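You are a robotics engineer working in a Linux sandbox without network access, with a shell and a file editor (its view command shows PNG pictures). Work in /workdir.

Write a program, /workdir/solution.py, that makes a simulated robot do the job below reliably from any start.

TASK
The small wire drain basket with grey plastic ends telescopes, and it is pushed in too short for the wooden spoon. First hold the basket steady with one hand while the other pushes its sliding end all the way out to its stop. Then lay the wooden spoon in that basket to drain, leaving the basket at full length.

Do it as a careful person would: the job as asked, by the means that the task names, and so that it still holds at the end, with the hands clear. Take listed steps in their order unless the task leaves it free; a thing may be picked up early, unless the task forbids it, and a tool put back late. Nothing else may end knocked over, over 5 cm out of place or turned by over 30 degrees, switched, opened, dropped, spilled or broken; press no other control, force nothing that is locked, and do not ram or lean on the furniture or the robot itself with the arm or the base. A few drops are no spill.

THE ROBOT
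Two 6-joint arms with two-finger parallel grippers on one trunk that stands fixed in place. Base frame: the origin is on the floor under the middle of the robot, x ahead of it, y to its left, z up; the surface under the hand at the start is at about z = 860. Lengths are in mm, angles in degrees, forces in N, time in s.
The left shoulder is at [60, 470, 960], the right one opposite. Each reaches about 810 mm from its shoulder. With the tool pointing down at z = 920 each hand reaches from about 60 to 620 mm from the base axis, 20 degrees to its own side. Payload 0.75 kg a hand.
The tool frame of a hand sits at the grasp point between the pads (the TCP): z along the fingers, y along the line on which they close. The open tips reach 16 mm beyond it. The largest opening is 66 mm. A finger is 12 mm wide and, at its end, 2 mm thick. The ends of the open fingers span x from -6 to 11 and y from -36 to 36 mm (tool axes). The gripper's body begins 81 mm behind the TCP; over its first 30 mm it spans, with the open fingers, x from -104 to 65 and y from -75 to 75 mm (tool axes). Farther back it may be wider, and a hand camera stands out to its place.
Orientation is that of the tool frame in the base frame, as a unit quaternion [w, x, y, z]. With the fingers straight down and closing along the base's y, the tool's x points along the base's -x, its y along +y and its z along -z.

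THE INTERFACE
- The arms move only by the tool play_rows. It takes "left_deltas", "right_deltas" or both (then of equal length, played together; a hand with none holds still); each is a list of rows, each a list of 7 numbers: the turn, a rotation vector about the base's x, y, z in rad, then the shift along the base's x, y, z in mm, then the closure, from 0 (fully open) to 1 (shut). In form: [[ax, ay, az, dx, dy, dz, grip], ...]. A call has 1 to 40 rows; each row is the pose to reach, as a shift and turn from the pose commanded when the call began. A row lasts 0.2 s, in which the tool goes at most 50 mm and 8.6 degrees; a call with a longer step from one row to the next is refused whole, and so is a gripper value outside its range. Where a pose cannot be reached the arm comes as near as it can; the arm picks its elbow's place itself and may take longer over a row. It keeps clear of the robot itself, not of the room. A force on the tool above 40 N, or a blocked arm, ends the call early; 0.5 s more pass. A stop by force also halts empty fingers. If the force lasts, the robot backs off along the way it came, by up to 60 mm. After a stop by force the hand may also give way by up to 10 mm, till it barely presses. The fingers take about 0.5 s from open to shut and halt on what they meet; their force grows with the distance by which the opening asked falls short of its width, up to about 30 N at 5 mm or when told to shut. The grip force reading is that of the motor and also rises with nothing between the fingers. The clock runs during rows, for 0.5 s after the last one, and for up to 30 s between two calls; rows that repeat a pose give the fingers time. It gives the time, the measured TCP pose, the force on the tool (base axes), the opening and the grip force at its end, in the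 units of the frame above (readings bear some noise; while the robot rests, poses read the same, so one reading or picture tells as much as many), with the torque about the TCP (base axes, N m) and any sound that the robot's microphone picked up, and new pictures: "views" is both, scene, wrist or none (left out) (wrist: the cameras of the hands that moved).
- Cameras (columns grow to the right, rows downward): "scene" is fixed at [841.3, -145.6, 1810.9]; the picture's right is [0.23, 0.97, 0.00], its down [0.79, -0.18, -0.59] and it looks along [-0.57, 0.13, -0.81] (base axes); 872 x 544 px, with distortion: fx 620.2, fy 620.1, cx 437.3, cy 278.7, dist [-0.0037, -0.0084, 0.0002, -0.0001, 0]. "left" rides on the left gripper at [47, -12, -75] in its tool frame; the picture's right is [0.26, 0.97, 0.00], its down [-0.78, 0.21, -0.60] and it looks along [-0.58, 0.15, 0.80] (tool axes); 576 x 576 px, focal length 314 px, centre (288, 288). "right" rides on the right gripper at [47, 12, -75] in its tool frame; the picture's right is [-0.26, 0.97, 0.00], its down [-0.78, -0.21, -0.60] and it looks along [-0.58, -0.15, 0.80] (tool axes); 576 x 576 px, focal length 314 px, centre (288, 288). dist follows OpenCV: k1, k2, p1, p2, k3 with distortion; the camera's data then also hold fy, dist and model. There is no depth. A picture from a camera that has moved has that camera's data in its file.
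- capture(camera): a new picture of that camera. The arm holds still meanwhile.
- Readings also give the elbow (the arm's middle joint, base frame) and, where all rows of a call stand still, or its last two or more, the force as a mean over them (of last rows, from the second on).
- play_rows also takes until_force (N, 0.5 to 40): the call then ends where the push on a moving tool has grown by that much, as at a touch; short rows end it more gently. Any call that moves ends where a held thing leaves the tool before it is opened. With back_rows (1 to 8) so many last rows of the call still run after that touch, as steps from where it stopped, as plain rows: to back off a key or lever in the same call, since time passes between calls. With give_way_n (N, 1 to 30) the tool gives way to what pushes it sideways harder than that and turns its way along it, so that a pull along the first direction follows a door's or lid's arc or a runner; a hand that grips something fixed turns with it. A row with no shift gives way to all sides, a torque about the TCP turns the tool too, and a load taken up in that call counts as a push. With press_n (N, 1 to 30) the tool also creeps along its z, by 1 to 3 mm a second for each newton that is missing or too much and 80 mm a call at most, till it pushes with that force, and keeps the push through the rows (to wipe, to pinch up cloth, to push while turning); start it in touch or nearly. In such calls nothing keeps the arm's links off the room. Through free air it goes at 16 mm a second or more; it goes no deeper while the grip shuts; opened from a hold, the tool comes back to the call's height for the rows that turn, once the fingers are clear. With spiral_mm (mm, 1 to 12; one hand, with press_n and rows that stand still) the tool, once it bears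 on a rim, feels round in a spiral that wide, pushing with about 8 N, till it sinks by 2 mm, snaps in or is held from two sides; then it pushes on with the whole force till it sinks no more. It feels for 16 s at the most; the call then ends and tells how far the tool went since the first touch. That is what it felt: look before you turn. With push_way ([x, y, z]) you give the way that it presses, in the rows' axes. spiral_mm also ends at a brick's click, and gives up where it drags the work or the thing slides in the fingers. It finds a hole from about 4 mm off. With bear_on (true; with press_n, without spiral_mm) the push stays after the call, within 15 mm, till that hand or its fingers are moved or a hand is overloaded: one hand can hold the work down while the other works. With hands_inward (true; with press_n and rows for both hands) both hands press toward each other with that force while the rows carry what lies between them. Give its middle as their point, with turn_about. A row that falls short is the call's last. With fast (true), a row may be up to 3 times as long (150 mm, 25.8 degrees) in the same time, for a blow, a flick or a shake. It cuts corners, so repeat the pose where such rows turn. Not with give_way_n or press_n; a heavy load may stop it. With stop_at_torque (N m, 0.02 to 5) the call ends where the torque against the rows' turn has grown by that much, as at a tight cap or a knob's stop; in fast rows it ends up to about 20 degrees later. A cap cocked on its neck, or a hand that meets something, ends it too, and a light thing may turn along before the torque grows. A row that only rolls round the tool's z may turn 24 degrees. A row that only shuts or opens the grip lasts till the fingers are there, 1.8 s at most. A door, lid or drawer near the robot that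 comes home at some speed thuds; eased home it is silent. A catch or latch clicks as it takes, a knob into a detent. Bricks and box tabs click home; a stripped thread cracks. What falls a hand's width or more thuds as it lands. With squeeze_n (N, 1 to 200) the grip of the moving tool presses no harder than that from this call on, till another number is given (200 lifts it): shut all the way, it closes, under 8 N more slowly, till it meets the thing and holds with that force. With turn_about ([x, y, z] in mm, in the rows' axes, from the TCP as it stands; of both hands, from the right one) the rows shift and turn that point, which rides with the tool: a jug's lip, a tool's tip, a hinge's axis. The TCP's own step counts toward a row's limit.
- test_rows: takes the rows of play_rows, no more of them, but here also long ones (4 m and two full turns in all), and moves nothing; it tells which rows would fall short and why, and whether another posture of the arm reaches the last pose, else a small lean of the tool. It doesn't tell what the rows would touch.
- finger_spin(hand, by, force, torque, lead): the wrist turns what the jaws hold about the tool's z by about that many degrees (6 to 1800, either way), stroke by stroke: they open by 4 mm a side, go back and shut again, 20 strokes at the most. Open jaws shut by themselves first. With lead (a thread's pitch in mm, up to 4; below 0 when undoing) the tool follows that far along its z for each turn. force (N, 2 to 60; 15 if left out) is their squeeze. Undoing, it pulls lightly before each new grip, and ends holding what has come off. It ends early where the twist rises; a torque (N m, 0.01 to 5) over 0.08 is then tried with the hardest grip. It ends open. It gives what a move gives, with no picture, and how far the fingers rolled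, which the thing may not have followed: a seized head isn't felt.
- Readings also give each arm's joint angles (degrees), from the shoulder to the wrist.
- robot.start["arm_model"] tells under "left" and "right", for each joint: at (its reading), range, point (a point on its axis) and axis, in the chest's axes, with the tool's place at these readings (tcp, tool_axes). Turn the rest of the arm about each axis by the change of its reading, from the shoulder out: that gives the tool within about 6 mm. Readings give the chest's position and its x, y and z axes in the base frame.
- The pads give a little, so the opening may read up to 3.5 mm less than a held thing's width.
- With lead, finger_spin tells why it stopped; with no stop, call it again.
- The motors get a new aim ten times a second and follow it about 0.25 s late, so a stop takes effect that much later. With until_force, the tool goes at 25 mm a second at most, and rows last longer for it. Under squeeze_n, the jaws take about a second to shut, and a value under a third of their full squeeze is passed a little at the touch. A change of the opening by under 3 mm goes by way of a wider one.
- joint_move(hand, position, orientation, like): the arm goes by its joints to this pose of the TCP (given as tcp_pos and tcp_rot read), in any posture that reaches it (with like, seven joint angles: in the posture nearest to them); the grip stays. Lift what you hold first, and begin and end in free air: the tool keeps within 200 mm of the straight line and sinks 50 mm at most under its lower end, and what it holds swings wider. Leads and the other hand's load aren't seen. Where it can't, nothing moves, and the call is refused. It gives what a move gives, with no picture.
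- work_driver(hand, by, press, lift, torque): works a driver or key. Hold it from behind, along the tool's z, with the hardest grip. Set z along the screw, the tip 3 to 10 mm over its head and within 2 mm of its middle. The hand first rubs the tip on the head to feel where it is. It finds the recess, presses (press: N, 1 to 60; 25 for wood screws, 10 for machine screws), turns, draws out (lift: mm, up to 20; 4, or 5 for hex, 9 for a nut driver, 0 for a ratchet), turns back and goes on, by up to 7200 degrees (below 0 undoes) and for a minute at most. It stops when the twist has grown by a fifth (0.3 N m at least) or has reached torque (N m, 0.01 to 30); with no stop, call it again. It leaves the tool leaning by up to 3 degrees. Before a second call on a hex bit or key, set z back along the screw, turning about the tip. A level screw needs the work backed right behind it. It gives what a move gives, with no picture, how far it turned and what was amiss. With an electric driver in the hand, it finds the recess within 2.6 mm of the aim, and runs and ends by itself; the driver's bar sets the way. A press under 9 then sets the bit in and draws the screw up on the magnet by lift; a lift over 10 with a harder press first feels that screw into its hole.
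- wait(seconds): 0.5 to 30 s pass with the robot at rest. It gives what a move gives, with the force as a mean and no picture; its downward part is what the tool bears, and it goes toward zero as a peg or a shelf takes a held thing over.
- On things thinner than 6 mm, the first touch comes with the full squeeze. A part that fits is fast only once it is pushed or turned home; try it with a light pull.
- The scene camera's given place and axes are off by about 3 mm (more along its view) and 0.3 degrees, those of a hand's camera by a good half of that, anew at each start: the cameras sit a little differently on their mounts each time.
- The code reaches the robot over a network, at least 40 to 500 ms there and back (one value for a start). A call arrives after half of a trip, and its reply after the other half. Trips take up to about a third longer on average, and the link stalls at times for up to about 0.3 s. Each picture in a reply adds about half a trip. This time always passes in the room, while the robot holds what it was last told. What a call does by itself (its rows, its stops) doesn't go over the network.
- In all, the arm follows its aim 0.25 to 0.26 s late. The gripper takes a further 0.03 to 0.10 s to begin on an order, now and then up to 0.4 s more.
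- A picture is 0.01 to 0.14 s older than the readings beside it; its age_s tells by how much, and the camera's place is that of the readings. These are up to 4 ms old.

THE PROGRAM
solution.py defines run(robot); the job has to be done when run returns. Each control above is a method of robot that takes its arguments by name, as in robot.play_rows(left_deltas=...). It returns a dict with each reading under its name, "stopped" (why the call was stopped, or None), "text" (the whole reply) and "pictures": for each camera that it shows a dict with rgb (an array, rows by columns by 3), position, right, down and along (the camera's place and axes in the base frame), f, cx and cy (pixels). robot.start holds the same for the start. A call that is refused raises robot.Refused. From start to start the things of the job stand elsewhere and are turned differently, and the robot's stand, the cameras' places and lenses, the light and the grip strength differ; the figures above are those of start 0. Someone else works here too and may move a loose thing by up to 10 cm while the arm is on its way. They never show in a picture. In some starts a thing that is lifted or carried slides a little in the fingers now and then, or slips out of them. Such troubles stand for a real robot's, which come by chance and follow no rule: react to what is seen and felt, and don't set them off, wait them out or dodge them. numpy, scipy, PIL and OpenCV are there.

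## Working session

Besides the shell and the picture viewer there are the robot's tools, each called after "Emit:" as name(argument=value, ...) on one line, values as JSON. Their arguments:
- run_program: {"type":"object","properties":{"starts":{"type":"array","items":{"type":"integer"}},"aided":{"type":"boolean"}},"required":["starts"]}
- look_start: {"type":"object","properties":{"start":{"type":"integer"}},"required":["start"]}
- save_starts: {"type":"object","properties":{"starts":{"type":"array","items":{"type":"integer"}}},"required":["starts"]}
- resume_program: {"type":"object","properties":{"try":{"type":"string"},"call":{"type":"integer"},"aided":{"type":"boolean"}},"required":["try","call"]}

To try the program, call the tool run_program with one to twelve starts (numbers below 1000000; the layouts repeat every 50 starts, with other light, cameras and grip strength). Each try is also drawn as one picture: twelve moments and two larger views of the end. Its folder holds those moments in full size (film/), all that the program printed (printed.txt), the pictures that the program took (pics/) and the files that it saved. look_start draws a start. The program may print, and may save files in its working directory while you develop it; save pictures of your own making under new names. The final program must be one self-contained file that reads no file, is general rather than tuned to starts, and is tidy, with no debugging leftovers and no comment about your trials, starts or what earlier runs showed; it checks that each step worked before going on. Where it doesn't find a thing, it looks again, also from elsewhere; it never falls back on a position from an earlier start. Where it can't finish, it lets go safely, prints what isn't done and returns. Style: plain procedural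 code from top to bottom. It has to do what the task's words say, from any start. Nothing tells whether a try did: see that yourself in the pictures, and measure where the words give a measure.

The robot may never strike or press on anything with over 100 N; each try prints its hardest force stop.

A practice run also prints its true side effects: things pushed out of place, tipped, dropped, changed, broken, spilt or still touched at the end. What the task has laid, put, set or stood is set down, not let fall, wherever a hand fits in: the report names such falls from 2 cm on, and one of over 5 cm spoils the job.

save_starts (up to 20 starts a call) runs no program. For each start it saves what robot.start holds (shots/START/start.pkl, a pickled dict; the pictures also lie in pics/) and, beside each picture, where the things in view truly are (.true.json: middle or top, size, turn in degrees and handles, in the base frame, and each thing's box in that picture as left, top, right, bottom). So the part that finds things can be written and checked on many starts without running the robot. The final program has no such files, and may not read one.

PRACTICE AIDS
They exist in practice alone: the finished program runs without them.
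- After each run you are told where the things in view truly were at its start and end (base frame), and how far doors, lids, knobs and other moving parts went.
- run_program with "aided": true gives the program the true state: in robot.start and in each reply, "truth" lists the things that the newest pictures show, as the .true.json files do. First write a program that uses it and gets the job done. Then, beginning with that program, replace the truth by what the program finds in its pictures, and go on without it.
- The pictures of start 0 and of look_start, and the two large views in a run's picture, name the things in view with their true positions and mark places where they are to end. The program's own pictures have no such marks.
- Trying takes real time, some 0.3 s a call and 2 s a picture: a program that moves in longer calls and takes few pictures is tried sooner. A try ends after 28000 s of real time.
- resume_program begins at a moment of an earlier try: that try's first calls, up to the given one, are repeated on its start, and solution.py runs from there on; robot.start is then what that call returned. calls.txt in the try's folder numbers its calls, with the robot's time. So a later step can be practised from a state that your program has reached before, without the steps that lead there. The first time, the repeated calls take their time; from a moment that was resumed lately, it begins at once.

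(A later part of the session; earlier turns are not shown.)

```bash
cd /workdir; for r in 034_start327 035_start224 036_start202; do echo == $r; grep -vE "^\s+\[[0-9]+\]|touch|  again|^locate h spoon|  push" runs/$r/debug.txt | cut -c1-170 | grep -vE "^find_(spoon|basket) [^|]*$|^locate [^|]*$"; done
```

```text
== 034_start327
find_basket [456.4 115.9 8.3 0.2 0.0 0.0 0.0] 0.88  | B453,118,8,-0 S297,-238,869,-83,0
displaced 0.00 
room -51.30 
room then 33.74 0.61 
extend right 5.21 26 [-24.0 0.0 18.0] 
held 31.30  | B452,118,8,-0 S297,-238,869,-83,0
locate h basket_shape [426.4 110.9 23.0 0.2 -1.8 2.5 -1.8] 0.91  | B429,113,25,-0 S297,-238,869,-83,0
locate h basket_shape [426.0 110.6 22.7 0.2 -1.2 2.7 -1.6] 0.88  | B429,113,25,0 S297,-238,869,-83,0
  backed 2.34  | B430,112,25,110 S297,-238,869,-83,0
find_basket [432.6 108.9 25.4 109.5 0.0 0.0 0.0] 0.86  | B429,112,25,110 S297,-238,869,-83,0
displaced 0.57 
move right 6.17 False [-20.0 0.0 16.0] [0.0 0.0 -1.0] 50.00 [333.0 -90.0 860.0] 
gripped 16.30  | B429,112,25,110 S297,-239,869,-83,0
lifted 16.30  | B429,112,25,110 S323,-240,915,-83,1
released True 
displaced 0.57 
move left 3.11 True [-24.8 -3.3 21.0] [0.3 0.2 -0.9] 45.82 [85.5 0.0 11.0] 
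gripped 16.70  | B486,114,29,110 S329,-93,870,-63,3
lifted 16.20  | B486,114,29,110 S313,-92,915,-62,6
locate h basket_shape [440.1 110.1 26.4 110.0 -6.4 -1.5 2.8] 0.07  | B486,114,29,110 S512,147,976,18,5
released False  | B486,114,29,110 S335,-96,869,-62,0
displaced 0.68 
move left 4.08 True [-26.5 0.0 17.5] [0.4 0.0 -0.9] 50.00 [85.5 0.0 11.0] 
gripped 16.10  | B486,114,29,110 S337,-95,869,-62,0
lifted 3.20  | B486,114,29,110 S349,-88,871,-63,2
      TEXT heard: thud
released False  | B486,114,29,110 S343,-90,869,-58,0
displaced 0.68 
move left 4.25 True [-26.5 0.0 17.5] [0.4 0.0 -0.9] 50.00 [85.5 0.0 11.0] 
gripped 16.30  | B486,114,29,110 S345,-90,869,-58,1
      TEXT stopped in row 7 (left hand): the held thing left the tool; the commanded pose is now the measured one
lifted 0.00  | B486,114,29,110 S341,-87,869,-58,0
released False 
displaced 0.68 
move left 4.45 True [-26.5 0.0 17.5] [0.4 0.0 -0.9] 50.00 [85.5 0.0 11.0] 
gripped 16.20  | B486,114,29,110 S341,-87,870,-59,2
lifted 0.00  | B486,114,29,110 S336,-81,871,-59,1
released False  | B486,114,29,110 S336,-81,869,-59,0
displaced 0.68 
move left 4.66 True [-26.5 0.0 17.5] [0.4 0.0 -0.9] 50.00 [85.5 0.0 11.0] 
gripped 15.80  | B486,114,29,110 S337,-80,870,-59,1
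lifted 0.00  | B486,114,29,110 S343,-75,869,-60,0
released False 
displaced 0.68 
move left 5.32 True [-27.8 -3.3 21.1] [0.5 0.2 -0.8] 50.00 [109.5 0.0 11.0] 
gripped 16.40  | B486,114,29,110 S344,-75,870,-56,4
lifted 16.30  | B486,114,29,110 S343,-73,916,-56,4
locate h basket_shape [486.6 113.2 27.4 110.0 -2.8 2.3 -1.5] 0.79  | B486,114,29,110 S589,168,975,18,6
locate h basket_shape [485.8 113.7 26.8 110.0 -3.7 2.6 -1.7] 0.79  | B486,114,29,110 S588,169,921,17,4
released True  | B485,115,29,110 S590,167,877,17,1
displaced 0.68 
Done.
== 035_start224
find_basket [377.9 223.7 -28.0 0.8 0.0 0.0 0.0] 0.91  | B378,224,-28,-0 S274,-185,869,-74,0
displaced 0.00 
room -34.40 
room then 16.72 0.83 
extend left 11.76 sh [-12.0 24.0 24.0] 
locate h basket_shape [366.8 226.0 -30.0 0.8 -41.7 -1.0 -5.6] 0.00  | B341,281,-32,0 S274,-185,869,-74,0
displaced 1.36 
extend left 6.92 sh [1.9 -33.2 -2.0] 
held 30.80  | B342,280,-32,-0 S274,-185,869,-74,0
find_basket [344.3 249.6 -32.7 0.5 0.0 0.0 0.0] 0.91  | B345,250,-33,-0 S274,-185,869,-74,0
displaced 0.85 
room 9.60 
room then 12.81 0.80 
extend left 10.73 sh [9.6 -13.8 28.7] 
held 30.20  | B345,249,-33,-0 S274,-185,869,-74,0
find_basket [351.2 227.2 -6.7 -0.2 0.0 0.0 0.0] 0.85  | B352,229,-7,-0 S274,-185,869,-74,0
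displaced 0.71 
room -6.40 
room then 7.69 0.80 
extend right 7.47 0 [2.6 8.5 2.7] 
held 30.70  | B352,229,-7,-1 S274,-185,869,-74,0
locate h basket_shape [357.4 242.9 -2.8 0.0 -8.8 0.8 0.7] 0.89  | B354,237,-5,-1 S274,-185,869,-74,0
  backed 8.28  | B362,235,-5,110 S274,-185,869,-74,0
find_basket [360.1 233.5 -4.6 110.5 0.0 0.0 0.0] 0.82  | B361,236,-5,110 S274,-185,869,-74,0
displaced 0.78 
move right 3.12 False [-20.0 0.0 16.0] [0.0 0.0 -1.0] 50.00 [291.1 -60.0 860.0] 
gripped 16.20  | B361,236,-5,110 S275,-185,870,-75,0
lifted 0.10  | B361,236,-5,110 S297,-181,878,-70,17
released False  | B361,236,-5,110 S285,-186,869,-62,0
displaced 0.78 
move right 3.15 False [-20.0 0.0 16.0] [0.0 0.0 -1.0] 50.00 [291.1 -60.0 860.0] 
gripped 16.20  | B361,236,-5,110 S285,-186,870,-63,0
lifted 16.20  | B361,236,-5,110 S299,-186,917,-62,1
released True 
displaced 0.78 
move left 0.49 True [-23.3 0.0 17.1] [0.2 0.0 -1.0] 50.00 [97.5 0.0 11.0] 
gripped 16.00  | B361,236,-5,110 S288,-67,870,-79,0
lifted 16.00  | B361,236,-5,110 S289,-66,914,-78,0
locate h basket_shape [364.7 239.8 -4.0 110.0 -8.5 0.5 0.3] 0.83  | B361,236,-5,110 S461,216,973,-6,5
locate h basket_shape [366.1 235.2 -3.0 110.0 -10.2 2.7 -0.8] 0.73  | B361,236,-5,110 S465,224,909,-5,5
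released True  | B359,238,-5,110 S465,219,877,-3,2
displaced 0.78 
Done.
== 036_start202
find_basket [424.3 69.8 1.6 -0.3 0.0 0.0 0.0] 0.66  | B421,67,2,-0 S295,-188,869,-90,0
displaced 0.00 
room -42.40 
room then 15.18 0.60 
extend right 7.63 26 [0.0 12.0 18.0] 
locate h basket_shape [425.1 97.8 -5.4 0.0 -1.2 2.7 -0.3] 0.92  | B428,106,-6,-0 S295,-188,869,-90,0
locate h basket_shape [430.6 140.8 -15.2 0.0 -1.2 2.6 -0.3] 0.91  | B433,139,-14,-0 S295,-188,869,-90,0
displaced 1.50 
extend left 6.69 sh [-13.3 -61.7 34.1] 
held 31.90  | B432,139,-14,-0 S295,-188,869,-90,0
find_basket [421.3 78.1 18.2 -0.5 0.0 0.0 0.0] 0.75  | B418,76,18,-0 S295,-188,869,-90,0
displaced 0.55 
room 0.70 
room then 12.23 0.60 
extend right 6.16 26 [-9.0 3.7 1.5] 
held 31.10  | B420,77,18,-1 S295,-188,869,-90,0
locate h basket_shape [401.6 90.6 14.3 0.0 -0.2 5.7 -1.3] 0.90  | B407,81,20,-0 S295,-188,869,-90,0
  backed 2.88  | B410,77,20,110 S295,-188,869,-90,0
find_basket [410.9 80.1 20.2 109.3 0.0 0.0 0.0] 0.74  | B408,77,21,110 S295,-188,869,-90,0
displaced 0.62 
move left 6.45 True [-27.8 -3.3 21.1] [0.5 0.2 -0.8] 45.11 [97.5 0.0 11.0] 
gripped 16.70  | B408,77,21,110 S292,-187,870,-86,4
lifted 16.30  | B408,77,21,110 S263,-174,920,-85,5
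locate h basket_shape [407.0 83.0 15.6 110.0 -0.0 5.8 1.9] 0.69  | B408,77,21,110 S501,109,982,20,3
locate h basket_shape [406.6 79.3 16.7 110.0 -3.7 7.1 -1.5] 0.62  | B408,77,21,110 S499,108,926,15,4
released True  | B408,76,21,110 S500,106,879,16,11
displaced 0.62 
Done.
```

Emit:
run_program(starts=[300,301,303,305,307,312,315,317,322,323,331,332], aided=true)

```text
start 300: the program ran to its end; ended at 239 s after 99 calls; force stops 0; side effects: none; picture: runs/037_start300/film.png
truly, at the start (base frame, mm): drain basket middle [451.0, 157.0, 900.0], turned 104.0 degrees; drain basket sliding end middle [427.0, 253.0, 894.0], slid to -0.0 (shut 0.0, open 110.0); wooden spoon middle [246.0, -112.0, 869.0], turned -85.0 degrees; drain basket top [441.0, 198.0, 871.0], turned 104.0 degrees; slice of bread middle [580.0, 466.0, 873.0]; bread plate middle [580.0, 465.0, 870.0], turned 180.0 degrees; small plate middle [547.0, -400.0, 876.0], turned -160.0 degrees; small plate middle [548.0, -400.0, 870.0], turned 180.0 degrees; dishcloth middle [534.0, 631.0, 863.0]
truly, at the end (base frame, mm): drain basket middle [442.0, 162.0, 900.0], turned 110.0 degrees; drain basket sliding end middle [370.0, 359.0, 894.0], slid to 110.0 (shut 0.0, open 110.0); wooden spoon middle [404.0, 255.0, 876.0], turned -70.0 degrees; drain basket top [427.0, 202.0, 871.0], turned 110.0 degrees; small plate middle [547.0, -400.0, 876.0], turned -160.0 degrees; small plate middle [548.0, -400.0, 870.0], turned 180.0 degrees; slice of bread middle [580.0, 466.0, 873.0]; bread plate middle [580.0, 465.0, 870.0], turned 180.0 degrees; dishcloth middle [534.0, 631.0, 863.0]
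truly, parts that move: drain basket sliding end slides from 0 (shut) to 110 (open) mm: -0 at the start, -0 to 110 on the way, 110 at the end; toaster browning dial turns from 0 (shut) to 250 (open) degrees: 100 at the start, 100 to 100 on the way, 100 at the end; toaster lever slides from 0 (shut) to 76 (open) mm: -0 at the start, -0 to -0 on the way, -0 at the end; tea drawer slides from 0 (shut) to 420 (open) mm: 0 at the start, 0 to 0 on the way, 0 at the end

start 301: the program ran to its end; ended at 259 s after 98 calls; force stops 0; side effects: none; picture: runs/037_start301/film.png
truly, at the start (base frame, mm): drain basket middle [522.0, 82.0, 900.0], turned -92.0 degrees; drain basket sliding end middle [519.0, -17.0, 894.0], slid to -0.0 (shut 0.0, open 110.0); wooden spoon middle [315.0, -14.0, 869.0], turned -108.0 degrees; drain basket top [521.0, 40.0, 871.0], turned -92.0 degrees; toaster cancel button middle [655.0, 0.0, 898.0], slid to -0.0 (shut 0.0, open 2.0)
truly, at the end (base frame, mm): drain basket middle [524.0, 79.0, 900.0], turned -91.0 degrees; drain basket sliding end middle [519.0, -130.0, 894.0], slid to 110.0 (shut 0.0, open 110.0); wooden spoon middle [503.0, -53.0, 879.0], turned -97.0 degrees; drain basket top [523.0, 37.0, 871.0], turned -91.0 degrees; small plate middle [597.0, -400.0, 876.0], turned -160.0 degrees; small plate middle [598.0, -400.0, 870.0], turned 180.0 degrees; slice of bread middle [630.0, 466.0, 873.0]; dishcloth middle [584.0, 631.0, 863.0]; bread plate middle [630.0, 465.0, 870.0], turned 180.0 degrees
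truly, parts that move: drain basket sliding end slides from 0 (shut) to 110 (open) mm: -0 at the start, -0.1 to 110 on the way, 110 at the end; toaster cancel button slides from 0 (shut) to 2 (open) mm: -0 at the start, -0 to -0 on the way, -0 at the end; toaster browning dial turns from 0 (shut) to 250 (open) degrees: 100 at the start, 100 to 100 on the way, 100 at the end; toaster lever slides from 0 (shut) to 76 (open) mm: -0 at the start, -0 to -0 on the way, -0 at the end; tea drawer slides from 0 (shut) to 420 (open) mm: 0 at the start, 0 to 0 on the way, 0 at the end

start 303: the program ran to its end; ended at 413 s after 173 calls; force stops 0; side effects: none; picture: runs/037_start303/film.png
truly, at the start (base frame, mm): drain basket middle [439.0, 174.0, 900.0], turned -175.0 degrees; drain basket sliding end middle [340.0, 165.0, 894.0], slid to -0.0 (shut 0.0, open 110.0); wooden spoon middle [278.0, -109.0, 869.0], turned -120.0 degrees; drain basket top [397.0, 171.0, 871.0], turned -175.0 degrees; small plate middle [547.0, -400.0, 876.0], turned -160.0 degrees; small plate middle [548.0, -400.0, 870.0], turned 180.0 degrees; slice of bread middle [580.0, 466.0, 873.0]; bread plate middle [580.0, 465.0, 870.0], turned 180.0 degrees
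truly, at the end (base frame, mm): drain basket middle [446.0, 166.0, 900.0], turned -173.0 degrees; drain basket sliding end middle [239.0, 143.0, 893.0], slid to 109.5 (shut 0.0, open 110.0); wooden spoon middle [348.0, 150.0, 875.0], turned 6.0 degrees; drain basket top [404.0, 162.0, 870.0], turned -173.0 degrees; small plate middle [547.0, -400.0, 876.0], turned -160.0 degrees; small plate middle [548.0, -400.0, 870.0], turned 180.0 degrees; bread plate middle [580.0, 465.0, 870.0], turned 180.0 degrees
truly, parts that move: drain basket sliding end slides from 0 (shut) to 110 (open) mm: -0 at the start, -0 to 110 on the way, 109.5 at the end; toaster lever slides from 0 (shut) to 76 (open) mm: -0 at the start, -0 to -0 on the way, -0 at the end; tea drawer slides from 0 (shut) to 420 (open) mm: 0 at the start, 0 to 0 on the way, 0 at the end; toaster cancel button slides from 0 (shut) to 2 (open) mm: -0 at the start, -0 to -0 on the way, -0 at the end; toaster browning dial turns from 0 (shut) to 250 (open) degrees: 100 at the start, 100 to 100 on the way, 100 at the end

start 305: the program ran to its end; ended at 290 s after 128 calls; force stops 0; side effects: none; picture: runs/037_start305/film.png
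truly, at the start (base frame, mm): drain basket middle [506.0, 232.0, 900.0], turned -106.0 degrees; drain basket sliding end middle [479.0, 136.0, 894.0], slid to -0.0 (shut 0.0, open 110.0); wooden spoon middle [303.0, 7.0, 869.0], turned -105.0 degrees; drain basket top [495.0, 191.0, 871.0], turned -106.0 degrees; toaster browning dial middle [652.0, -10.0, 898.0], turned to 100.0 degrees (shut 0.0, open 250.0)
truly, at the end (base frame, mm): drain basket middle [505.0, 230.0, 900.0], turned -108.0 degrees; drain basket sliding end middle [442.0, 31.0, 894.0], slid to 110.0 (shut 0.0, open 110.0); wooden spoon middle [461.0, 141.0, 879.0], turned -114.0 degrees; drain basket top [493.0, 190.0, 871.0], turned -108.0 degrees; small plate middle [597.0, -350.0, 876.0], turned -160.0 degrees; small plate middle [598.0, -350.0, 870.0], turned 180.0 degrees
truly, parts that move: drain basket sliding end slides from 0 (shut) to 110 (open) mm: -0 at the start, -0.1 to 110 on the way, 110 at the end; toaster browning dial turns from 0 (shut) to 250 (open) degrees: 100 at the start, 100 to 100 on the way, 100 at the end; tea drawer slides from 0 (shut) to 420 (open) mm: 0 at the start, 0 to 0 on the way, 0 at the end; toaster cancel button slides from 0 (shut) to 2 (open) mm: -0 at the start, -0 to -0 on the way, -0 at the end; toaster lever slides from 0 (shut) to 76 (open) mm: -0 at the start, -0 to -0 on the way, -0 at the end; cup drawer slides from 0 (shut) to 420 (open) mm: 0 at the start, 0 to 0 on the way, 0 at the end

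start 307: the program ran to its end; ended at 357 s after 143 calls; force stops 0; side effects: none; picture: runs/037_start307/film.png
truly, at the start (base frame, mm): drain basket middle [500.0, -94.0, 900.0], turned 98.0 degrees; drain basket sliding end middle [487.0, 4.0, 894.0], slid to -0.0 (shut 0.0, open 110.0); wooden spoon middle [326.0, -164.0, 869.0], turned -90.0 degrees; drain basket top [494.0, -52.0, 871.0], turned 98.0 degrees; toaster browning dial middle [651.0, -110.0, 898.0], turned to 100.0 degrees (shut 0.0, open 250.0); toaster cancel button middle [655.0, -50.0, 898.0], slid to -0.0 (shut 0.0, open 2.0)
truly, at the end (base frame, mm): drain basket middle [491.0, -79.0, 900.0], turned 99.0 degrees; drain basket sliding end middle [458.0, 128.0, 894.0], slid to 110.0 (shut 0.0, open 110.0); wooden spoon middle [485.0, 23.0, 877.0], turned -72.0 degrees; drain basket top [485.0, -37.0, 871.0], turned 99.0 degrees; small plate middle [597.0, -450.0, 876.0], turned -160.0 degrees; small plate middle [598.0, -450.0, 870.0], turned 180.0 degrees
truly, parts that move: drain basket sliding end slides from 0 (shut) to 110 (open) mm: -0 at the start, -0.3 to 110 on the way, 110 at the end; toaster browning dial turns from 0 (shut) to 250 (open) degrees: 100 at the start, 100 to 100 on the way, 100 at the end; toaster cancel button slides from 0 (shut) to 2 (open) mm: -0 at the start, -0 to -0 on the way, -0 at the end; toaster lever slides from 0 (shut) to 76 (open) mm: -0 at the start, -0 to -0 on the way, -0 at the end; tea drawer slides from 0 (shut) to 420 (open) mm: 0 at the start, 0 to 0 on the way, 0 at the end

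start 312: the program ran to its end; ended at 213 s after 92 calls; force stops 0; side effects: none; picture: runs/037_start312/film.png
truly, at the start (base frame, mm): drain basket middle [489.0, 176.0, 900.0], turned 84.0 degrees; drain basket sliding end middle [499.0, 274.0, 894.0], slid to -0.0 (shut 0.0, open 110.0); wooden spoon middle [326.0, -64.0, 869.0], turned -90.0 degrees; drain basket top [494.0, 218.0, 871.0], turned 84.0 degrees; small plate middle [597.0, -350.0, 876.0], turned -160.0 degrees; small plate middle [598.0, -350.0, 870.0], turned 180.0 degrees
truly, at the end (base frame, mm): drain basket middle [494.0, 177.0, 900.0], turned 99.0 degrees; drain basket sliding end middle [460.0, 383.0, 894.0], slid to 110.0 (shut 0.0, open 110.0); wooden spoon middle [474.0, 270.0, 876.0], turned -81.0 degrees; drain basket top [487.0, 219.0, 871.0], turned 99.0 degrees; small plate middle [597.0, -350.0, 876.0], turned -160.0 degrees; small plate middle [598.0, -350.0, 870.0], turned 180.0 degrees; slice of bread middle [630.0, 516.0, 873.0]; bread plate middle [630.0, 515.0, 870.0], turned 180.0 degrees; dishcloth middle [584.0, 681.0, 863.0]
truly, parts that move: drain basket sliding end slides from 0 (shut) to 110 (open) mm: -0 at the start, -0.4 to 110 on the way, 110 at the end; toaster browning dial turns from 0 (shut) to 250 (open) degrees: 100 at the start, 100 to 100 on the way, 100 at the end; toaster lever slides from 0 (shut) to 76 (open) mm: -0 at the start, -0 to -0 on the way, -0 at the end; toaster cancel button slides from 0 (shut) to 2 (open) mm: -0 at the start, -0 to -0 on the way, -0 at the end

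start 315: the program ran to its end; ended at 398 s after 142 calls; force stops 0; side effects: none; picture: runs/037_start315/film.png
truly, at the start (base frame, mm): drain basket middle [511.0, 55.0, 900.0], turned 176.0 degrees; drain basket sliding end middle [412.0, 62.0, 894.0], slid to -0.0 (shut 0.0, open 110.0); wooden spoon middle [326.0, -164.0, 869.0], turned -90.0 degrees; drain basket top [469.0, 58.0, 871.0], turned 176.0 degrees; toaster browning dial middle [651.0, -110.0, 898.0], turned to 100.0 degrees (shut 0.0, open 250.0)
truly, at the end (base frame, mm): drain basket middle [517.0, 47.0, 900.0], turned 173.0 degrees; drain basket sliding end middle [309.0, 72.0, 893.0], slid to 110.0 (shut 0.0, open 110.0); wooden spoon middle [394.0, 34.0, 875.0], turned 0.0 degrees; drain basket top [475.0, 52.0, 870.0], turned 173.0 degrees; small plate middle [597.0, -450.0, 876.0], turned -160.0 degrees; small plate middle [598.0, -450.0, 870.0], turned 180.0 degrees
truly, parts that move: drain basket sliding end slides from 0 (shut) to 110 (open) mm: -0 at the start, -0.8 to 110 on the way, 110 at the end; toaster browning dial turns from 0 (shut) to 250 (open) degrees: 100 at the start, 100 to 100 on the way, 100 at the end; toaster cancel button slides from 0 (shut) to 2 (open) mm: -0 at the start, -0 to -0 on the way, -0 at the end; tea drawer slides from 0 (shut) to 420 (open) mm: 0 at the start, 0 to 0 on the way, 0 at the end; toaster lever slides from 0 (shut) to 76 (open) mm: -0 at the start, -0 to -0 on the way, -0 at the end; cutlery drawer slides from 0 (shut) to 420 (open) mm: 0 at the start, 0 to 0 on the way, 0 at the end

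start 317: the program ran to its end; ended at 273 s after 130 calls; force stops 0; side effects: none; picture: runs/037_start317/film.png
truly, at the start (base frame, mm): drain basket middle [389.0, 153.0, 900.0], turned -162.0 degrees; drain basket sliding end middle [295.0, 121.0, 894.0], slid to 0.0 (shut 0.0, open 110.0); wooden spoon middle [244.0, -125.0, 869.0], turned -78.0 degrees; drain basket top [349.0, 139.0, 871.0], turned -162.0 degrees; small plate middle [547.0, -350.0, 876.0], turned -160.0 degrees; small plate middle [548.0, -350.0, 870.0], turned 180.0 degrees
truly, at the end (base frame, mm): drain basket middle [396.0, 153.0, 900.0], turned -162.0 degrees; drain basket sliding end middle [197.0, 87.0, 892.0], slid to 110.0 (shut 0.0, open 110.0); wooden spoon middle [284.0, 108.0, 875.0], turned 16.0 degrees; drain basket top [356.0, 140.0, 870.0], turned -162.0 degrees; small plate middle [547.0, -350.0, 876.0], turned -160.0 degrees; small plate middle [548.0, -350.0, 870.0], turned 180.0 degrees; slice of bread middle [580.0, 516.0, 873.0]; bread plate middle [580.0, 515.0, 870.0], turned 180.0 degrees
truly, parts that move: drain basket sliding end slides from 0 (shut) to 110 (open) mm: 0 at the start, 0 to 110 on the way, 110 at the end; toaster browning dial turns from 0 (shut) to 250 (open) degrees: 100 at the start, 100 to 100 on the way, 100 at the end; toaster lever slides from 0 (shut) to 76 (open) mm: -0 at the start, -0 to -0 on the way, -0 at the end; tea drawer slides from 0 (shut) to 420 (open) mm: 0 at the start, 0 to 0 on the way, 0 at the end; toaster cancel button slides from 0 (shut) to 2 (open) mm: -0 at the start, -0 to -0 on the way, -0 at the end; cutlery drawer slides from 0 (shut) to 420 (open) mm: 0 at the start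, 0 to 0 on the way, 0 at the end

start 322: the program ran to its end; ended at 271 s after 120 calls; force stops 0; side effects: none; picture: runs/037_start322/film.png
truly, at the start (base frame, mm): drain basket middle [501.0, 263.0, 900.0], turned 17.0 degrees; drain basket sliding end middle [596.0, 292.0, 894.0], slid to -0.0 (shut 0.0, open 110.0); wooden spoon middle [291.0, -115.0, 869.0], turned -85.0 degrees; drain basket top [542.0, 275.0, 871.0], turned 17.0 degrees; small plate middle [597.0, -350.0, 876.0], turned -160.0 degrees; small plate middle [598.0, -350.0, 870.0], turned 180.0 degrees
truly, at the end (base frame, mm): drain basket middle [473.0, 254.0, 900.0], turned 18.0 degrees; drain basket sliding end middle [673.0, 317.0, 894.0], slid to 110.0 (shut 0.0, open 110.0); wooden spoon middle [566.0, 275.0, 877.0], turned 19.0 degrees; drain basket top [514.0, 266.0, 871.0], turned 18.0 degrees; small plate middle [597.0, -350.0, 876.0], turned -160.0 degrees; small plate middle [598.0, -350.0, 870.0], turned 180.0 degrees; slice of bread middle [630.0, 516.0, 873.0]; bread plate middle [630.0, 515.0, 870.0], turned 180.0 degrees; dishcloth middle [584.0, 681.0, 863.0]
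truly, parts that move: drain basket sliding end slides from 0 (shut) to 110 (open) mm: -0 at the start, -0.4 to 110 on the way, 110 at the end; toaster lever slides from 0 (shut) to 76 (open) mm: -0 at the start, -0 to -0 on the way, -0 at the end; toaster cancel button slides from 0 (shut) to 2 (open) mm: -0 at the start, -0 to -0 on the way, -0 at the end; toaster browning dial turns from 0 (shut) to 250 (open) degrees: 100 at the start, 100 to 100 on the way, 100 at the end; tea drawer slides from 0 (shut) to 420 (open) mm: 0 at the start, 0 to 0 on the way, 0 at the end; cutlery drawer slides from 0 (shut) to 420 (open) mm: 0 at the start, 0 to 0 on the way, 0 at the end

start 323: the program ran to its end; ended at 371 s after 136 calls; force stops 0; side effects: none; picture: runs/037_start323/film.png
truly, at the start (base frame, mm): drain basket middle [442.0, 27.0, 900.0], turned -131.0 degrees; drain basket sliding end middle [378.0, -48.0, 894.0], slid to -0.0 (shut 0.0, open 110.0); wooden spoon middle [232.0, -66.0, 869.0], turned -87.0 degrees; drain basket top [415.0, -5.0, 871.0], turned -131.0 degrees; toaster browning dial middle [602.0, -60.0, 898.0], turned to 100.0 degrees (shut 0.0, open 250.0); toaster cancel button middle [605.0, 0.0, 898.0], slid to -0.0 (shut 0.0, open 2.0); small plate middle [547.0, -400.0, 876.0], turned -160.0 degrees; small plate middle [548.0, -400.0, 870.0], turned 180.0 degrees
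truly, at the end (base frame, mm): drain basket middle [436.0, 26.0, 900.0], turned -132.0 degrees; drain basket sliding end middle [297.0, -130.0, 894.0], slid to 110.0 (shut 0.0, open 110.0); wooden spoon middle [377.0, -58.0, 877.0], turned -132.0 degrees; drain basket top [408.0, -5.0, 871.0], turned -132.0 degrees; small plate middle [547.0, -400.0, 876.0], turned -160.0 degrees; small plate middle [548.0, -400.0, 870.0], turned 180.0 degrees
truly, parts that move: drain basket sliding end slides from 0 (shut) to 110 (open) mm: -0 at the start, -0.5 to 110 on the way, 110 at the end; toaster browning dial turns from 0 (shut) to 250 (open) degrees: 100 at the start, 100 to 100 on the way, 100 at the end; toaster cancel button slides from 0 (shut) to 2 (open) mm: -0 at the start, -0 to -0 on the way, -0 at the end; tea drawer slides from 0 (shut) to 420 (open) mm: 0 at the start, 0 to 0 on the way, 0 at the end; toaster lever slides from 0 (shut) to 76 (open) mm: -0 at the start, -0 to -0 on the way, -0 at the end; cutlery drawer slides from 0 (shut) to 420 (open) mm: 0 at the start, 0 to 0 on the way, 0 at the end; cup drawer slides from 0 (shut) to 420 (open) mm: 0 at the start, 0 to 0 on the way, 0 at the end

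start 331: the program ran to its end; ended at 300 s after 111 calls; force stops 0; side effects: none; picture: runs/037_start331/film.png
truly, at the start (base frame, mm): drain basket middle [487.0, 139.0, 900.0], turned -127.0 degrees; drain basket sliding end middle [428.0, 59.0, 894.0], slid to -0.0 (shut 0.0, open 110.0); wooden spoon middle [311.0, -204.0, 869.0], turned -91.0 degrees; drain basket top [462.0, 105.0, 871.0], turned -127.0 degrees
truly, at the end (base frame, mm): drain basket middle [470.0, 100.0, 900.0], turned -128.0 degrees; drain basket sliding end middle [341.0, -65.0, 894.0], slid to 110.0 (shut 0.0, open 110.0); wooden spoon middle [405.0, 0.0, 876.0], turned 47.0 degrees; drain basket top [444.0, 67.0, 871.0], turned -128.0 degrees; small plate middle [597.0, -450.0, 876.0], turned -160.0 degrees; small plate middle [598.0, -450.0, 870.0], turned 180.0 degrees; dishcloth middle [584.0, 580.0, 863.0]; slice of bread middle [630.0, 416.0, 873.0]; bread plate middle [630.0, 415.0, 870.0], turned 180.0 degrees
truly, parts that move: drain basket sliding end slides from 0 (shut) to 110 (open) mm: -0 at the start, -0.2 to 110 on the way, 110 at the end; tea drawer slides from 0 (shut) to 420 (open) mm: 0 at the start, 0 to 0 on the way, 0 at the end; toaster browning dial turns from 0 (shut) to 250 (open) degrees: 100 at the start, 100 to 100 on the way, 100 at the end; toaster cancel button slides from 0 (shut) to 2 (open) mm: -0 at the start, -0 to -0 on the way, -0 at the end; toaster lever slides from 0 (shut) to 76 (open) mm: -0 at the start, -0 to -0 on the way, -0 at the end

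start 332: the program ran to its end; ended at 227 s after 96 calls; force stops 0; side effects: none; picture: runs/037_start332/film.png
truly, at the start (base frame, mm): drain basket middle [396.0, 188.0, 900.0], turned 31.0 degrees; drain basket sliding end middle [481.0, 239.0, 894.0], slid to -0.0 (shut 0.0, open 110.0); wooden spoon middle [300.0, -107.0, 869.0], turned -87.0 degrees; drain basket top [432.0, 210.0, 871.0], turned 31.0 degrees; small plate middle [547.0, -400.0, 876.0], turned -160.0 degrees; small plate middle [548.0, -400.0, 870.0], turned 180.0 degrees; slice of bread middle [580.0, 466.0, 873.0]; bread plate middle [580.0, 465.0, 870.0], turned 180.0 degrees; toaster cancel button middle [605.0, 0.0, 898.0], slid to -0.0 (shut 0.0, open 2.0)
truly, at the end (base frame, mm): drain basket middle [391.0, 180.0, 900.0], turned 22.0 degrees; drain basket sliding end middle [585.0, 259.0, 894.0], slid to 110.0 (shut 0.0, open 110.0); wooden spoon middle [489.0, 207.0, 876.0], turned 28.0 degrees; drain basket top [430.0, 196.0, 871.0], turned 22.0 degrees; slice of bread middle [580.0, 466.0, 873.0]; bread plate middle [580.0, 465.0, 870.0], turned 180.0 degrees; dishcloth middle [534.0, 631.0, 863.0]
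truly, parts that move: drain basket sliding end slides from 0 (shut) to 110 (open) mm: -0 at the start, -0 to 110 on the way, 110 at the end; toaster cancel button slides from 0 (shut) to 2 (open) mm: -0 at the start, -0 to -0 on the way, -0 at the end; toaster lever slides from 0 (shut) to 76 (open) mm: -0 at the start, -0 to -0 on the way, -0 at the end; toaster browning dial turns from 0 (shut) to 250 (open) degrees: 100 at the start, 100 to 100 on the way, 100 at the end; tea drawer slides from 0 (shut) to 420 (open) mm: 0 at the start, 0 to 0 on the way, 0 at the end
```

```bash
cd /workdir; cp -r src src_037; for r in 301 303 305 307 315 323 331; do echo == $r; grep -vE "^\s+\[[0-9]+\]|touch|  again|^locate h spoon|  push|^room|^displaced|^held|  backed" runs/037_start$r/debug.txt | cut -c1-170 | grep -vE "^find_(spoon|basket) [^|]*$|^locate [^|]*$"; done
```

```text
== 301
find_basket [524.8 70.1 -91.5 -1.1 0.0 0.0 0.0] 0.84  | B522,82,-92,-0 S315,-14,869,-108,0
extend left 0.88 66.00 [0.0 0.0 0.0] 
locate h basket_shape [512.8 83.0 -88.8 0.0 -0.0 -2.4 -0.9] 0.90  | B523,82,-92,-0 S315,-14,869,-108,0
find_basket [525.9 67.4 -90.8 107.7 0.0 0.0 0.0] 0.80  | B524,79,-91,110 S315,-14,869,-108,0
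move right 4.61 True [16.5 0.0 17.5] [-0.4 0.0 -0.9] 50.00 [121.5 -12.0 11.0] 
gripped 16.70  | B524,79,-91,110 S316,-14,869,-109,1
lifted 16.70  | B524,79,-91,110 S344,-15,918,-108,1
locate h basket_shape [512.2 73.0 -87.8 110.0 -6.7 -0.3 -2.3] 0.73  | B524,79,-91,110 S508,-61,982,-101,3
locate h basket_shape [511.8 77.4 -86.6 110.0 -4.5 -1.2 -1.4] 0.51  | B524,79,-91,110 S501,-57,921,-98,1
released True  | B524,79,-91,110 S503,-53,879,-97,2
Done.
== 303
find_basket [438.8 177.0 185.4 1.1 0.0 0.0 0.0] 0.66  | B439,174,-175,-0 S278,-109,869,-120,0
extend left 4.87 66.00 [0.0 0.0 0.0] 
find_basket [445.2 175.4 185.0 110.2 0.0 0.0 0.0] 0.69  | B445,173,-175,110 S278,-109,869,-120,0
move left 2.29 True [-23.3 -3.3 20.8] [0.2 0.2 -1.0] 50.00 [97.5 -12.0 11.0] 
released False 
move right 4.57 False [-20.0 0.0 16.0] [0.0 0.0 -1.0] 50.00 [251.6 -120.0 860.0] 
gripped 16.30  | B445,173,-175,110 S316,-177,869,-121,0
lifted 16.20  | B445,173,-175,110 S314,-181,913,-122,2
released True  | B445,173,-175,110 S253,-129,869,-87,0
move left 1.61 True [-24.9 0.0 17.4] [0.3 0.0 -1.0] 50.00 [97.5 0.0 11.0] 
gripped 16.20  | B445,173,-175,110 S251,-129,869,-86,0
lifted 16.00  | B445,173,-175,110 S267,-116,913,-87,2
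      TEXT heard: thud / stopped in row 7 (left hand): the held thing left the tool; the commanded pose is now the measured one
released False  | B445,173,-175,110 S257,-86,869,-83,0
move left 0.86 True [-23.3 0.0 17.1] [0.2 0.0 -1.0] 50.00 [97.5 0.0 11.0] 
gripped 16.10  | B445,173,-175,110 S253,-87,869,-83,0
lifted 16.10  | B445,173,-175,110 S269,-100,919,-83,1
locate h basket_shape [444.0 177.6 185.9 110.0 -7.3 1.0 -1.2] 0.85  | B445,173,-175,110 S348,160,987,5,2
locate h basket_shape [445.5 176.6 186.7 110.0 -9.7 2.9 -3.4] 0.71  | B445,173,-175,110 S344,159,922,6,2
released True  | B446,166,-173,110 S348,151,875,6,2
find_basket [446.3 168.3 186.3 110.4 0.0 0.0 0.0] 0.66  | B446,166,-173,110 S348,150,875,6,2
Done.
== 305
find_basket [509.0 228.8 -106.0 -0.1 0.0 0.0 0.0] 0.85  | B506,232,-106,-0 S303,7,869,-105,0
move left 3.99 False [-20.0 0.0 16.0] [0.0 0.0 -1.0] 50.00 [310.3 210.0 860.0] 
gripped 15.90  | B506,232,-106,-0 S301,7,869,-105,0
lifted 15.90  | B506,232,-106,-0 S287,22,917,-105,0
released True 
extend left 4.47 66.00 [0.0 0.0 0.0] 
find_basket [507.4 228.1 -107.6 110.9 0.0 0.0 0.0] 0.80  | B504,231,-107,110 S306,213,869,-106,0
move left 0.62 True [-20.0 0.0 16.0] [0.0 0.0 -1.0] 47.68 [97.5 -12.0 11.0] 
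gripped 16.10  | B504,231,-107,110 S308,213,870,-106,0
lifted 16.10  | B504,231,-107,110 S319,213,918,-106,2
locate h basket_shape [504.9 233.2 -106.2 110.0 -2.6 -0.5 -0.5] 0.86  | B504,231,-107,110 S460,138,984,-115,1
locate h basket_shape [507.1 230.5 -106.9 110.0 -2.5 0.0 0.3] 0.71  | B504,231,-107,110 S461,142,928,-113,2
released True  | B505,230,-108,110 S461,141,879,-114,2
Done.
== 307
find_basket [501.2 -88.4 97.5 -0.4 0.0 0.0 0.0] 0.86  | B500,-94,98,-0 S326,-164,869,-90,0
extend right 0.93 66.00 [0.0 0.0 0.0] 
locate h basket_shape [504.9 -100.9 92.0 0.0 1.7 0.6 -0.5] 0.28  | B497,-39,98,-0 S326,-164,869,-90,0
extend right 2.93 sh [2.3 -41.6 -0.4] 
find_basket [500.4 -75.1 98.0 -0.4 0.0 0.0 0.0] 0.86  | B499,-81,98,-0 S326,-164,869,-90,0
extend right 1.22 66.00 [0.0 0.0 0.0] 
locate h basket_shape [505.2 -81.1 99.4 0.0 -2.5 0.3 -3.3] 0.90  | B499,-81,98,-0 S326,-164,869,-90,0
move left 6.25 True [-27.8 -3.3 21.1] [0.5 0.2 -0.8] 43.65 [97.5 -12.0 11.0] 
gripped 16.40  | B497,-76,98,110 S328,-164,871,-84,7
lifted 16.40  | B497,-76,98,110 S344,-133,922,-85,7
locate h basket_shape [496.6 -77.7 99.2 110.0 -9.4 1.5 -1.5] 0.76  | B497,-76,98,110 S496,32,991,-76,3
locate h basket_shape [493.9 -78.2 101.1 110.0 -13.7 -2.1 -4.3] 0.67  | B497,-76,98,110 S493,26,925,-75,2
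released True  | B491,-79,99,110 S485,23,877,-72,1
Done.
== 315
find_basket [509.2 61.7 176.4 0.6 0.0 0.0 0.0] 0.83  | B511,55,176,-0 S326,-164,869,-90,0
move right 9.13 False [-20.0 0.0 16.0] [0.0 0.0 -1.0] 50.00 [378.0 -240.0 860.0] 
released False 
extend left 7.33 0 [0.0 0.0 0.0] 
find_basket [514.8 54.7 173.7 109.4 0.0 0.0 0.0] 0.80  | B517,47,173,110 S302,-259,869,-92,0
move right 7.48 True [-23.3 0.0 17.1] [0.2 0.0 -1.0] 50.00 [121.5 24.0 11.0] 
gripped 16.30  | B517,47,173,110 S302,-259,869,-92,1
lifted 0.10  | B517,47,173,110 S348,-249,870,-94,0
released False  | B517,47,173,110 S348,-249,869,-94,0
move right 7.64 True [-23.3 0.0 17.1] [0.2 0.0 -1.0] 50.00 [121.5 24.0 11.0] 
gripped 16.30 
lifted 16.30  | B517,47,173,110 S377,-249,919,-94,1
locate h basket_shape [508.7 50.6 173.0 110.0 -3.4 1.0 -4.2] 0.83  | B517,47,173,110 S393,35,980,0,9
locate h basket_shape [515.4 57.9 173.0 110.0 -2.3 -1.1 -2.4] 0.69  | B517,47,173,110 S387,29,923,-2,10
released True  | B517,47,173,110 S394,34,875,0,2
Done.
== 323
find_basket [445.3 31.7 -130.6 -0.7 0.0 0.0 0.0] 0.81  | B442,27,-131,-0 S232,-66,869,-87,0
move right 11.92 False [31.4 -3.3 21.1] [-0.4 0.2 -0.9] 34.00 [275.3 90.0 860.0] 
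gripped 18.40  | B446,30,-132,-0 S234,-66,869,-86,1
lifted 17.10  | B446,30,-132,-0 S234,-68,915,-92,7
released True  | B448,30,-131,-0 S268,77,869,-124,0
extend left 1.58 0 [0.0 0.0 0.0] 
move right 2.78 True [-0.2 -3.3 21.0] [-0.3 0.2 -0.9] 50.00 [97.5 12.0 11.0] 
gripped 16.40  | B440,22,-132,110 S270,75,870,-128,12
lifted 16.40  | B440,22,-132,110 S270,76,917,-128,12
locate h basket_shape [440.8 18.5 -133.6 110.0 -1.7 -0.3 -1.6] 0.79  | B440,22,-132,110 S383,-53,989,-127,4
locate h basket_shape [439.4 19.6 -133.9 110.0 -3.6 0.8 -4.2] 0.68  | B440,22,-132,110 S377,-62,928,-130,6
released True  | B436,26,-132,110 S377,-58,877,-132,3
Done.
== 331
find_basket [489.6 133.7 -127.2 0.5 0.0 0.0 0.0] 0.86  | B487,139,-127,-0 S311,-204,869,-91,0
move left 15.33 False [-29.2 -3.3 20.8] [0.6 0.2 -0.8] 47.54 [332.3 240.0 860.0] 
released False 
extend left 2.71 66.00 [0.0 0.0 0.0] 
move right 2.51 True [-24.9 0.0 17.4] [0.3 0.0 -1.0] 50.00 [121.5 0.0 11.0] 
gripped 16.10  | B486,136,-128,110 S286,-271,869,-89,1
lifted 16.10  | B486,136,-128,110 S315,-303,919,-90,1
locate h basket_shape [485.0 128.7 -129.2 110.0 -4.2 3.5 0.7] 0.73  | B486,136,-128,110 S414,34,987,53,4
locate h basket_shape [490.3 127.1 -129.8 110.0 -2.7 5.5 0.7] 0.53  | B486,136,-128,110 S408,34,924,53,3
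released True  | B485,136,-128,110 S411,36,876,53,1
      TEXT heard: thud
find_basket [472.1 95.7 -128.2 109.4 0.0 0.0 0.0] 0.81  | B470,100,-128,110 S405,0,876,47,1
Done.
```

View /workdir/runs/037_start317/film.png

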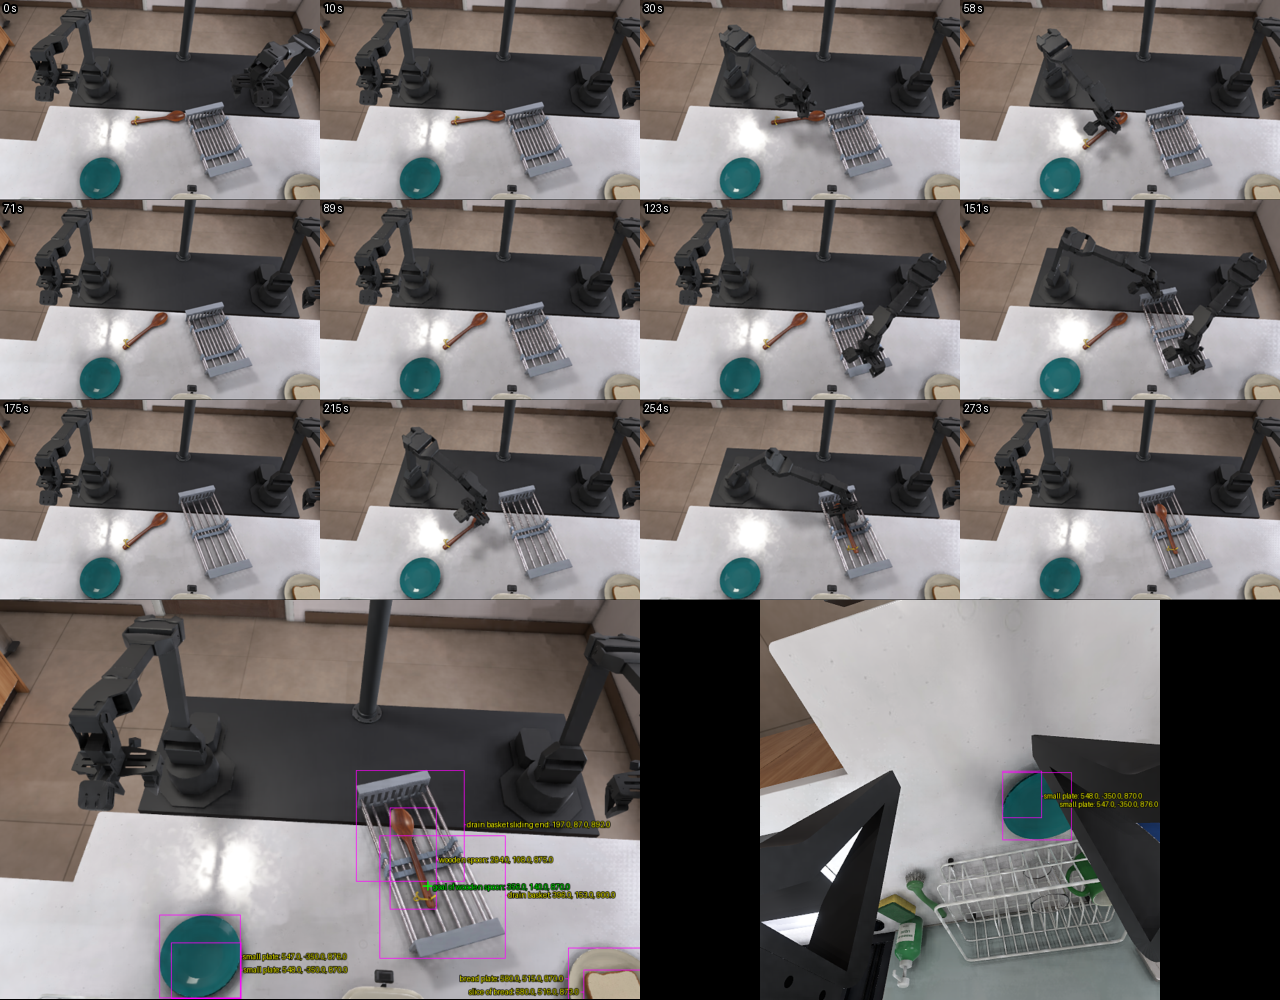

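```bash
cd /workdir && tail -42 runs/037_start331/debug.txt | cut -c1-200
```

```text
  [84] t=224.8 r n=2 d=[ 2 -1 -4] pos=[283.6, -249.2, 878.4] F=[1 2 6] w=50.0  
  touch [-0.3 -0.8 3.4] [0.9 2.1 6.4] 
  [85] t=225.9 r n=2 d=[ 0  1 -4] pos=[284.4, -248.7, 877.6] F=[ 2  5 21] w=50.2  
  touch [0.5 -0.3 2.6] [1.5 5.1 21.2] 
  [86] t=226.7 r n=1 d=[0 0 6] pos=[284.2, -248.7, 877.6] F=[-1 -2  7] w=50.0  
  [87] t=228.1 r n=2 d=[0 0 0] pos=[283.9, -249.2, 877.8] F=[0 2 5] w=16.1  
gripped 16.10  | B486,136,-128,110 S286,-271,869,-89,1
  [88] t=230.4 r n=8 d=[ 32 -29  60] pos=[312.9, -280.5, 926.9] F=[ -1   0 -10] w=16.1  
lifted 16.10  | B486,136,-128,110 S315,-303,919,-90,1
  [89] t=239.2 r n=40 d=[ 81 297  63] pos=[398.9, 17.1, 996.7] F=[-2 -2  2] w=16.1  
  [90] t=240.3 r n=2 d=[-3 -4 15] pos=[397.6, 14.9, 989.4] F=[19 26  5] w=16.1  
  [91] t=241.4 r n=2 d=[  1   3 -17] pos=[397.0, 14.9, 988.7] F=[-4 -6 -2] w=16.1  
  [92] t=242.2 r n=1 d=[0 1 4] pos=[397.3, 15.5, 997.3] F=[-16 -24  -9] w=16.1  
locate h basket_shape [485.0 128.7 -129.2 110.0 -4.2 3.5 0.7] 0.73  | B486,136,-128,110 S414,34,987,53,4
  [94] t=246.3 r n=3 d=[ -3  -1 -44] pos=[391.8, 16.9, 931.9] F=[15 23  1] w=16.1  
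  [95] t=247.1 r n=1 d=[ 1 -2  2] pos=[391.7, 14.8, 933.7] F=[14 22  2] w=16.1  
locate h basket_shape [490.3 127.1 -129.8 110.0 -2.7 5.5 0.7] 0.53  | B486,136,-128,110 S408,34,924,53,3
  again [490.3 127.1 -129.8 110.0 -2.7 5.5 0.7] 0.53 
  [97] t=269.4 r n=6 d=[  5   0 -55] pos=[397.2, 14.5, 905.8] F=[2 4 6] w=16.1  
  [98] t=270.2 r n=1 d=[-1  0 -4] pos=[396.8, 14.7, 902.0] F=[2 4 6] w=16.1  
  [99] t=271.3 r n=2 d=[ 0  0 -4] pos=[397.6, 13.9, 897.0] F=[0 1 5] w=16.1  
  touch [1.1 -0.7 11.3] [0.2 0.9 4.9]  | B486,136,-128,110 S413,34,887,53,4
  [100] t=272.3 r n=2 d=[-2  1 -4] pos=[396.9, 15.6, 893.7] F=[2 3 5] w=16.1  
  touch [0.4 1.0 8.0] [1.7 3.1 5.2]  | B486,136,-128,110 S412,35,884,53,4
  [101] t=273.3 r n=2 d=[-2  0 -4] pos=[396.1, 15.6, 890.2] F=[3 6 7] w=16.1  
  touch [-0.4 1.0 4.5] [3.4 5.8 7.2]  | B486,136,-128,110 S411,35,880,53,4
  [102] t=274.4 r n=2 d=[ 2 -2 -4] pos=[395.9, 15.0, 887.2] F=[4 7 8] w=16.1  
  touch [-0.6 0.4 1.5] [4.1 7.0 8.1]  | B486,136,-128,110 S411,35,876,53,1
  [103] t=275.4 r n=2 d=[ 1  0 -4] pos=[396.6, 15.8, 887.2] F=[ 4  8 11] w=16.1  
  touch [0.1 1.2 1.5] [3.5 7.8 11.4]  | B486,136,-128,110 S412,36,876,53,1
  [104] t=276.2 r n=1 d=[0 0 6] pos=[396.5, 15.7, 887.3] F=[-5 -4  2] w=16.1  
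  [105] t=282.1 r n=2 d=[0 0 0] pos=[396.5, 15.0, 887.2] F=[-4 -3  2] w=23.5  
released True  | B485,136,-128,110 S411,36,876,53,1
  [106] t=284.9 r n=11 d=[ -9 -23 132] pos=[389.0, -9.2, 991.2] F=[ 0  0 -9] w=39.9  
      TEXT heard: thud
  [107] t=286.1 r n=2 d=[0 0 0] pos=[390.1, -9.9, 992.5] F=[ 3  6 -5] w=66.1  
  [108] t=291.8 r n=25 d=[ -94 -461  113] pos=[300.6, -468.2, 1132.6] F=[12  2  7] w=66.1  
  [109] t=292.8 r n=2 d=[ 4 -1 -7] pos=[299.9, -470.4, 1131.0] F=[3 2 6] w=66.1  
find_basket [472.1 95.7 -128.2 109.4 0.0 0.0 0.0] 0.81  | B470,100,-128,110 S405,0,876,47,1
find_spoon [398.6 3.0 47.2 0.0 0.0 0.0 0.0] 0.93 
displaced 0.84 
Done.
```

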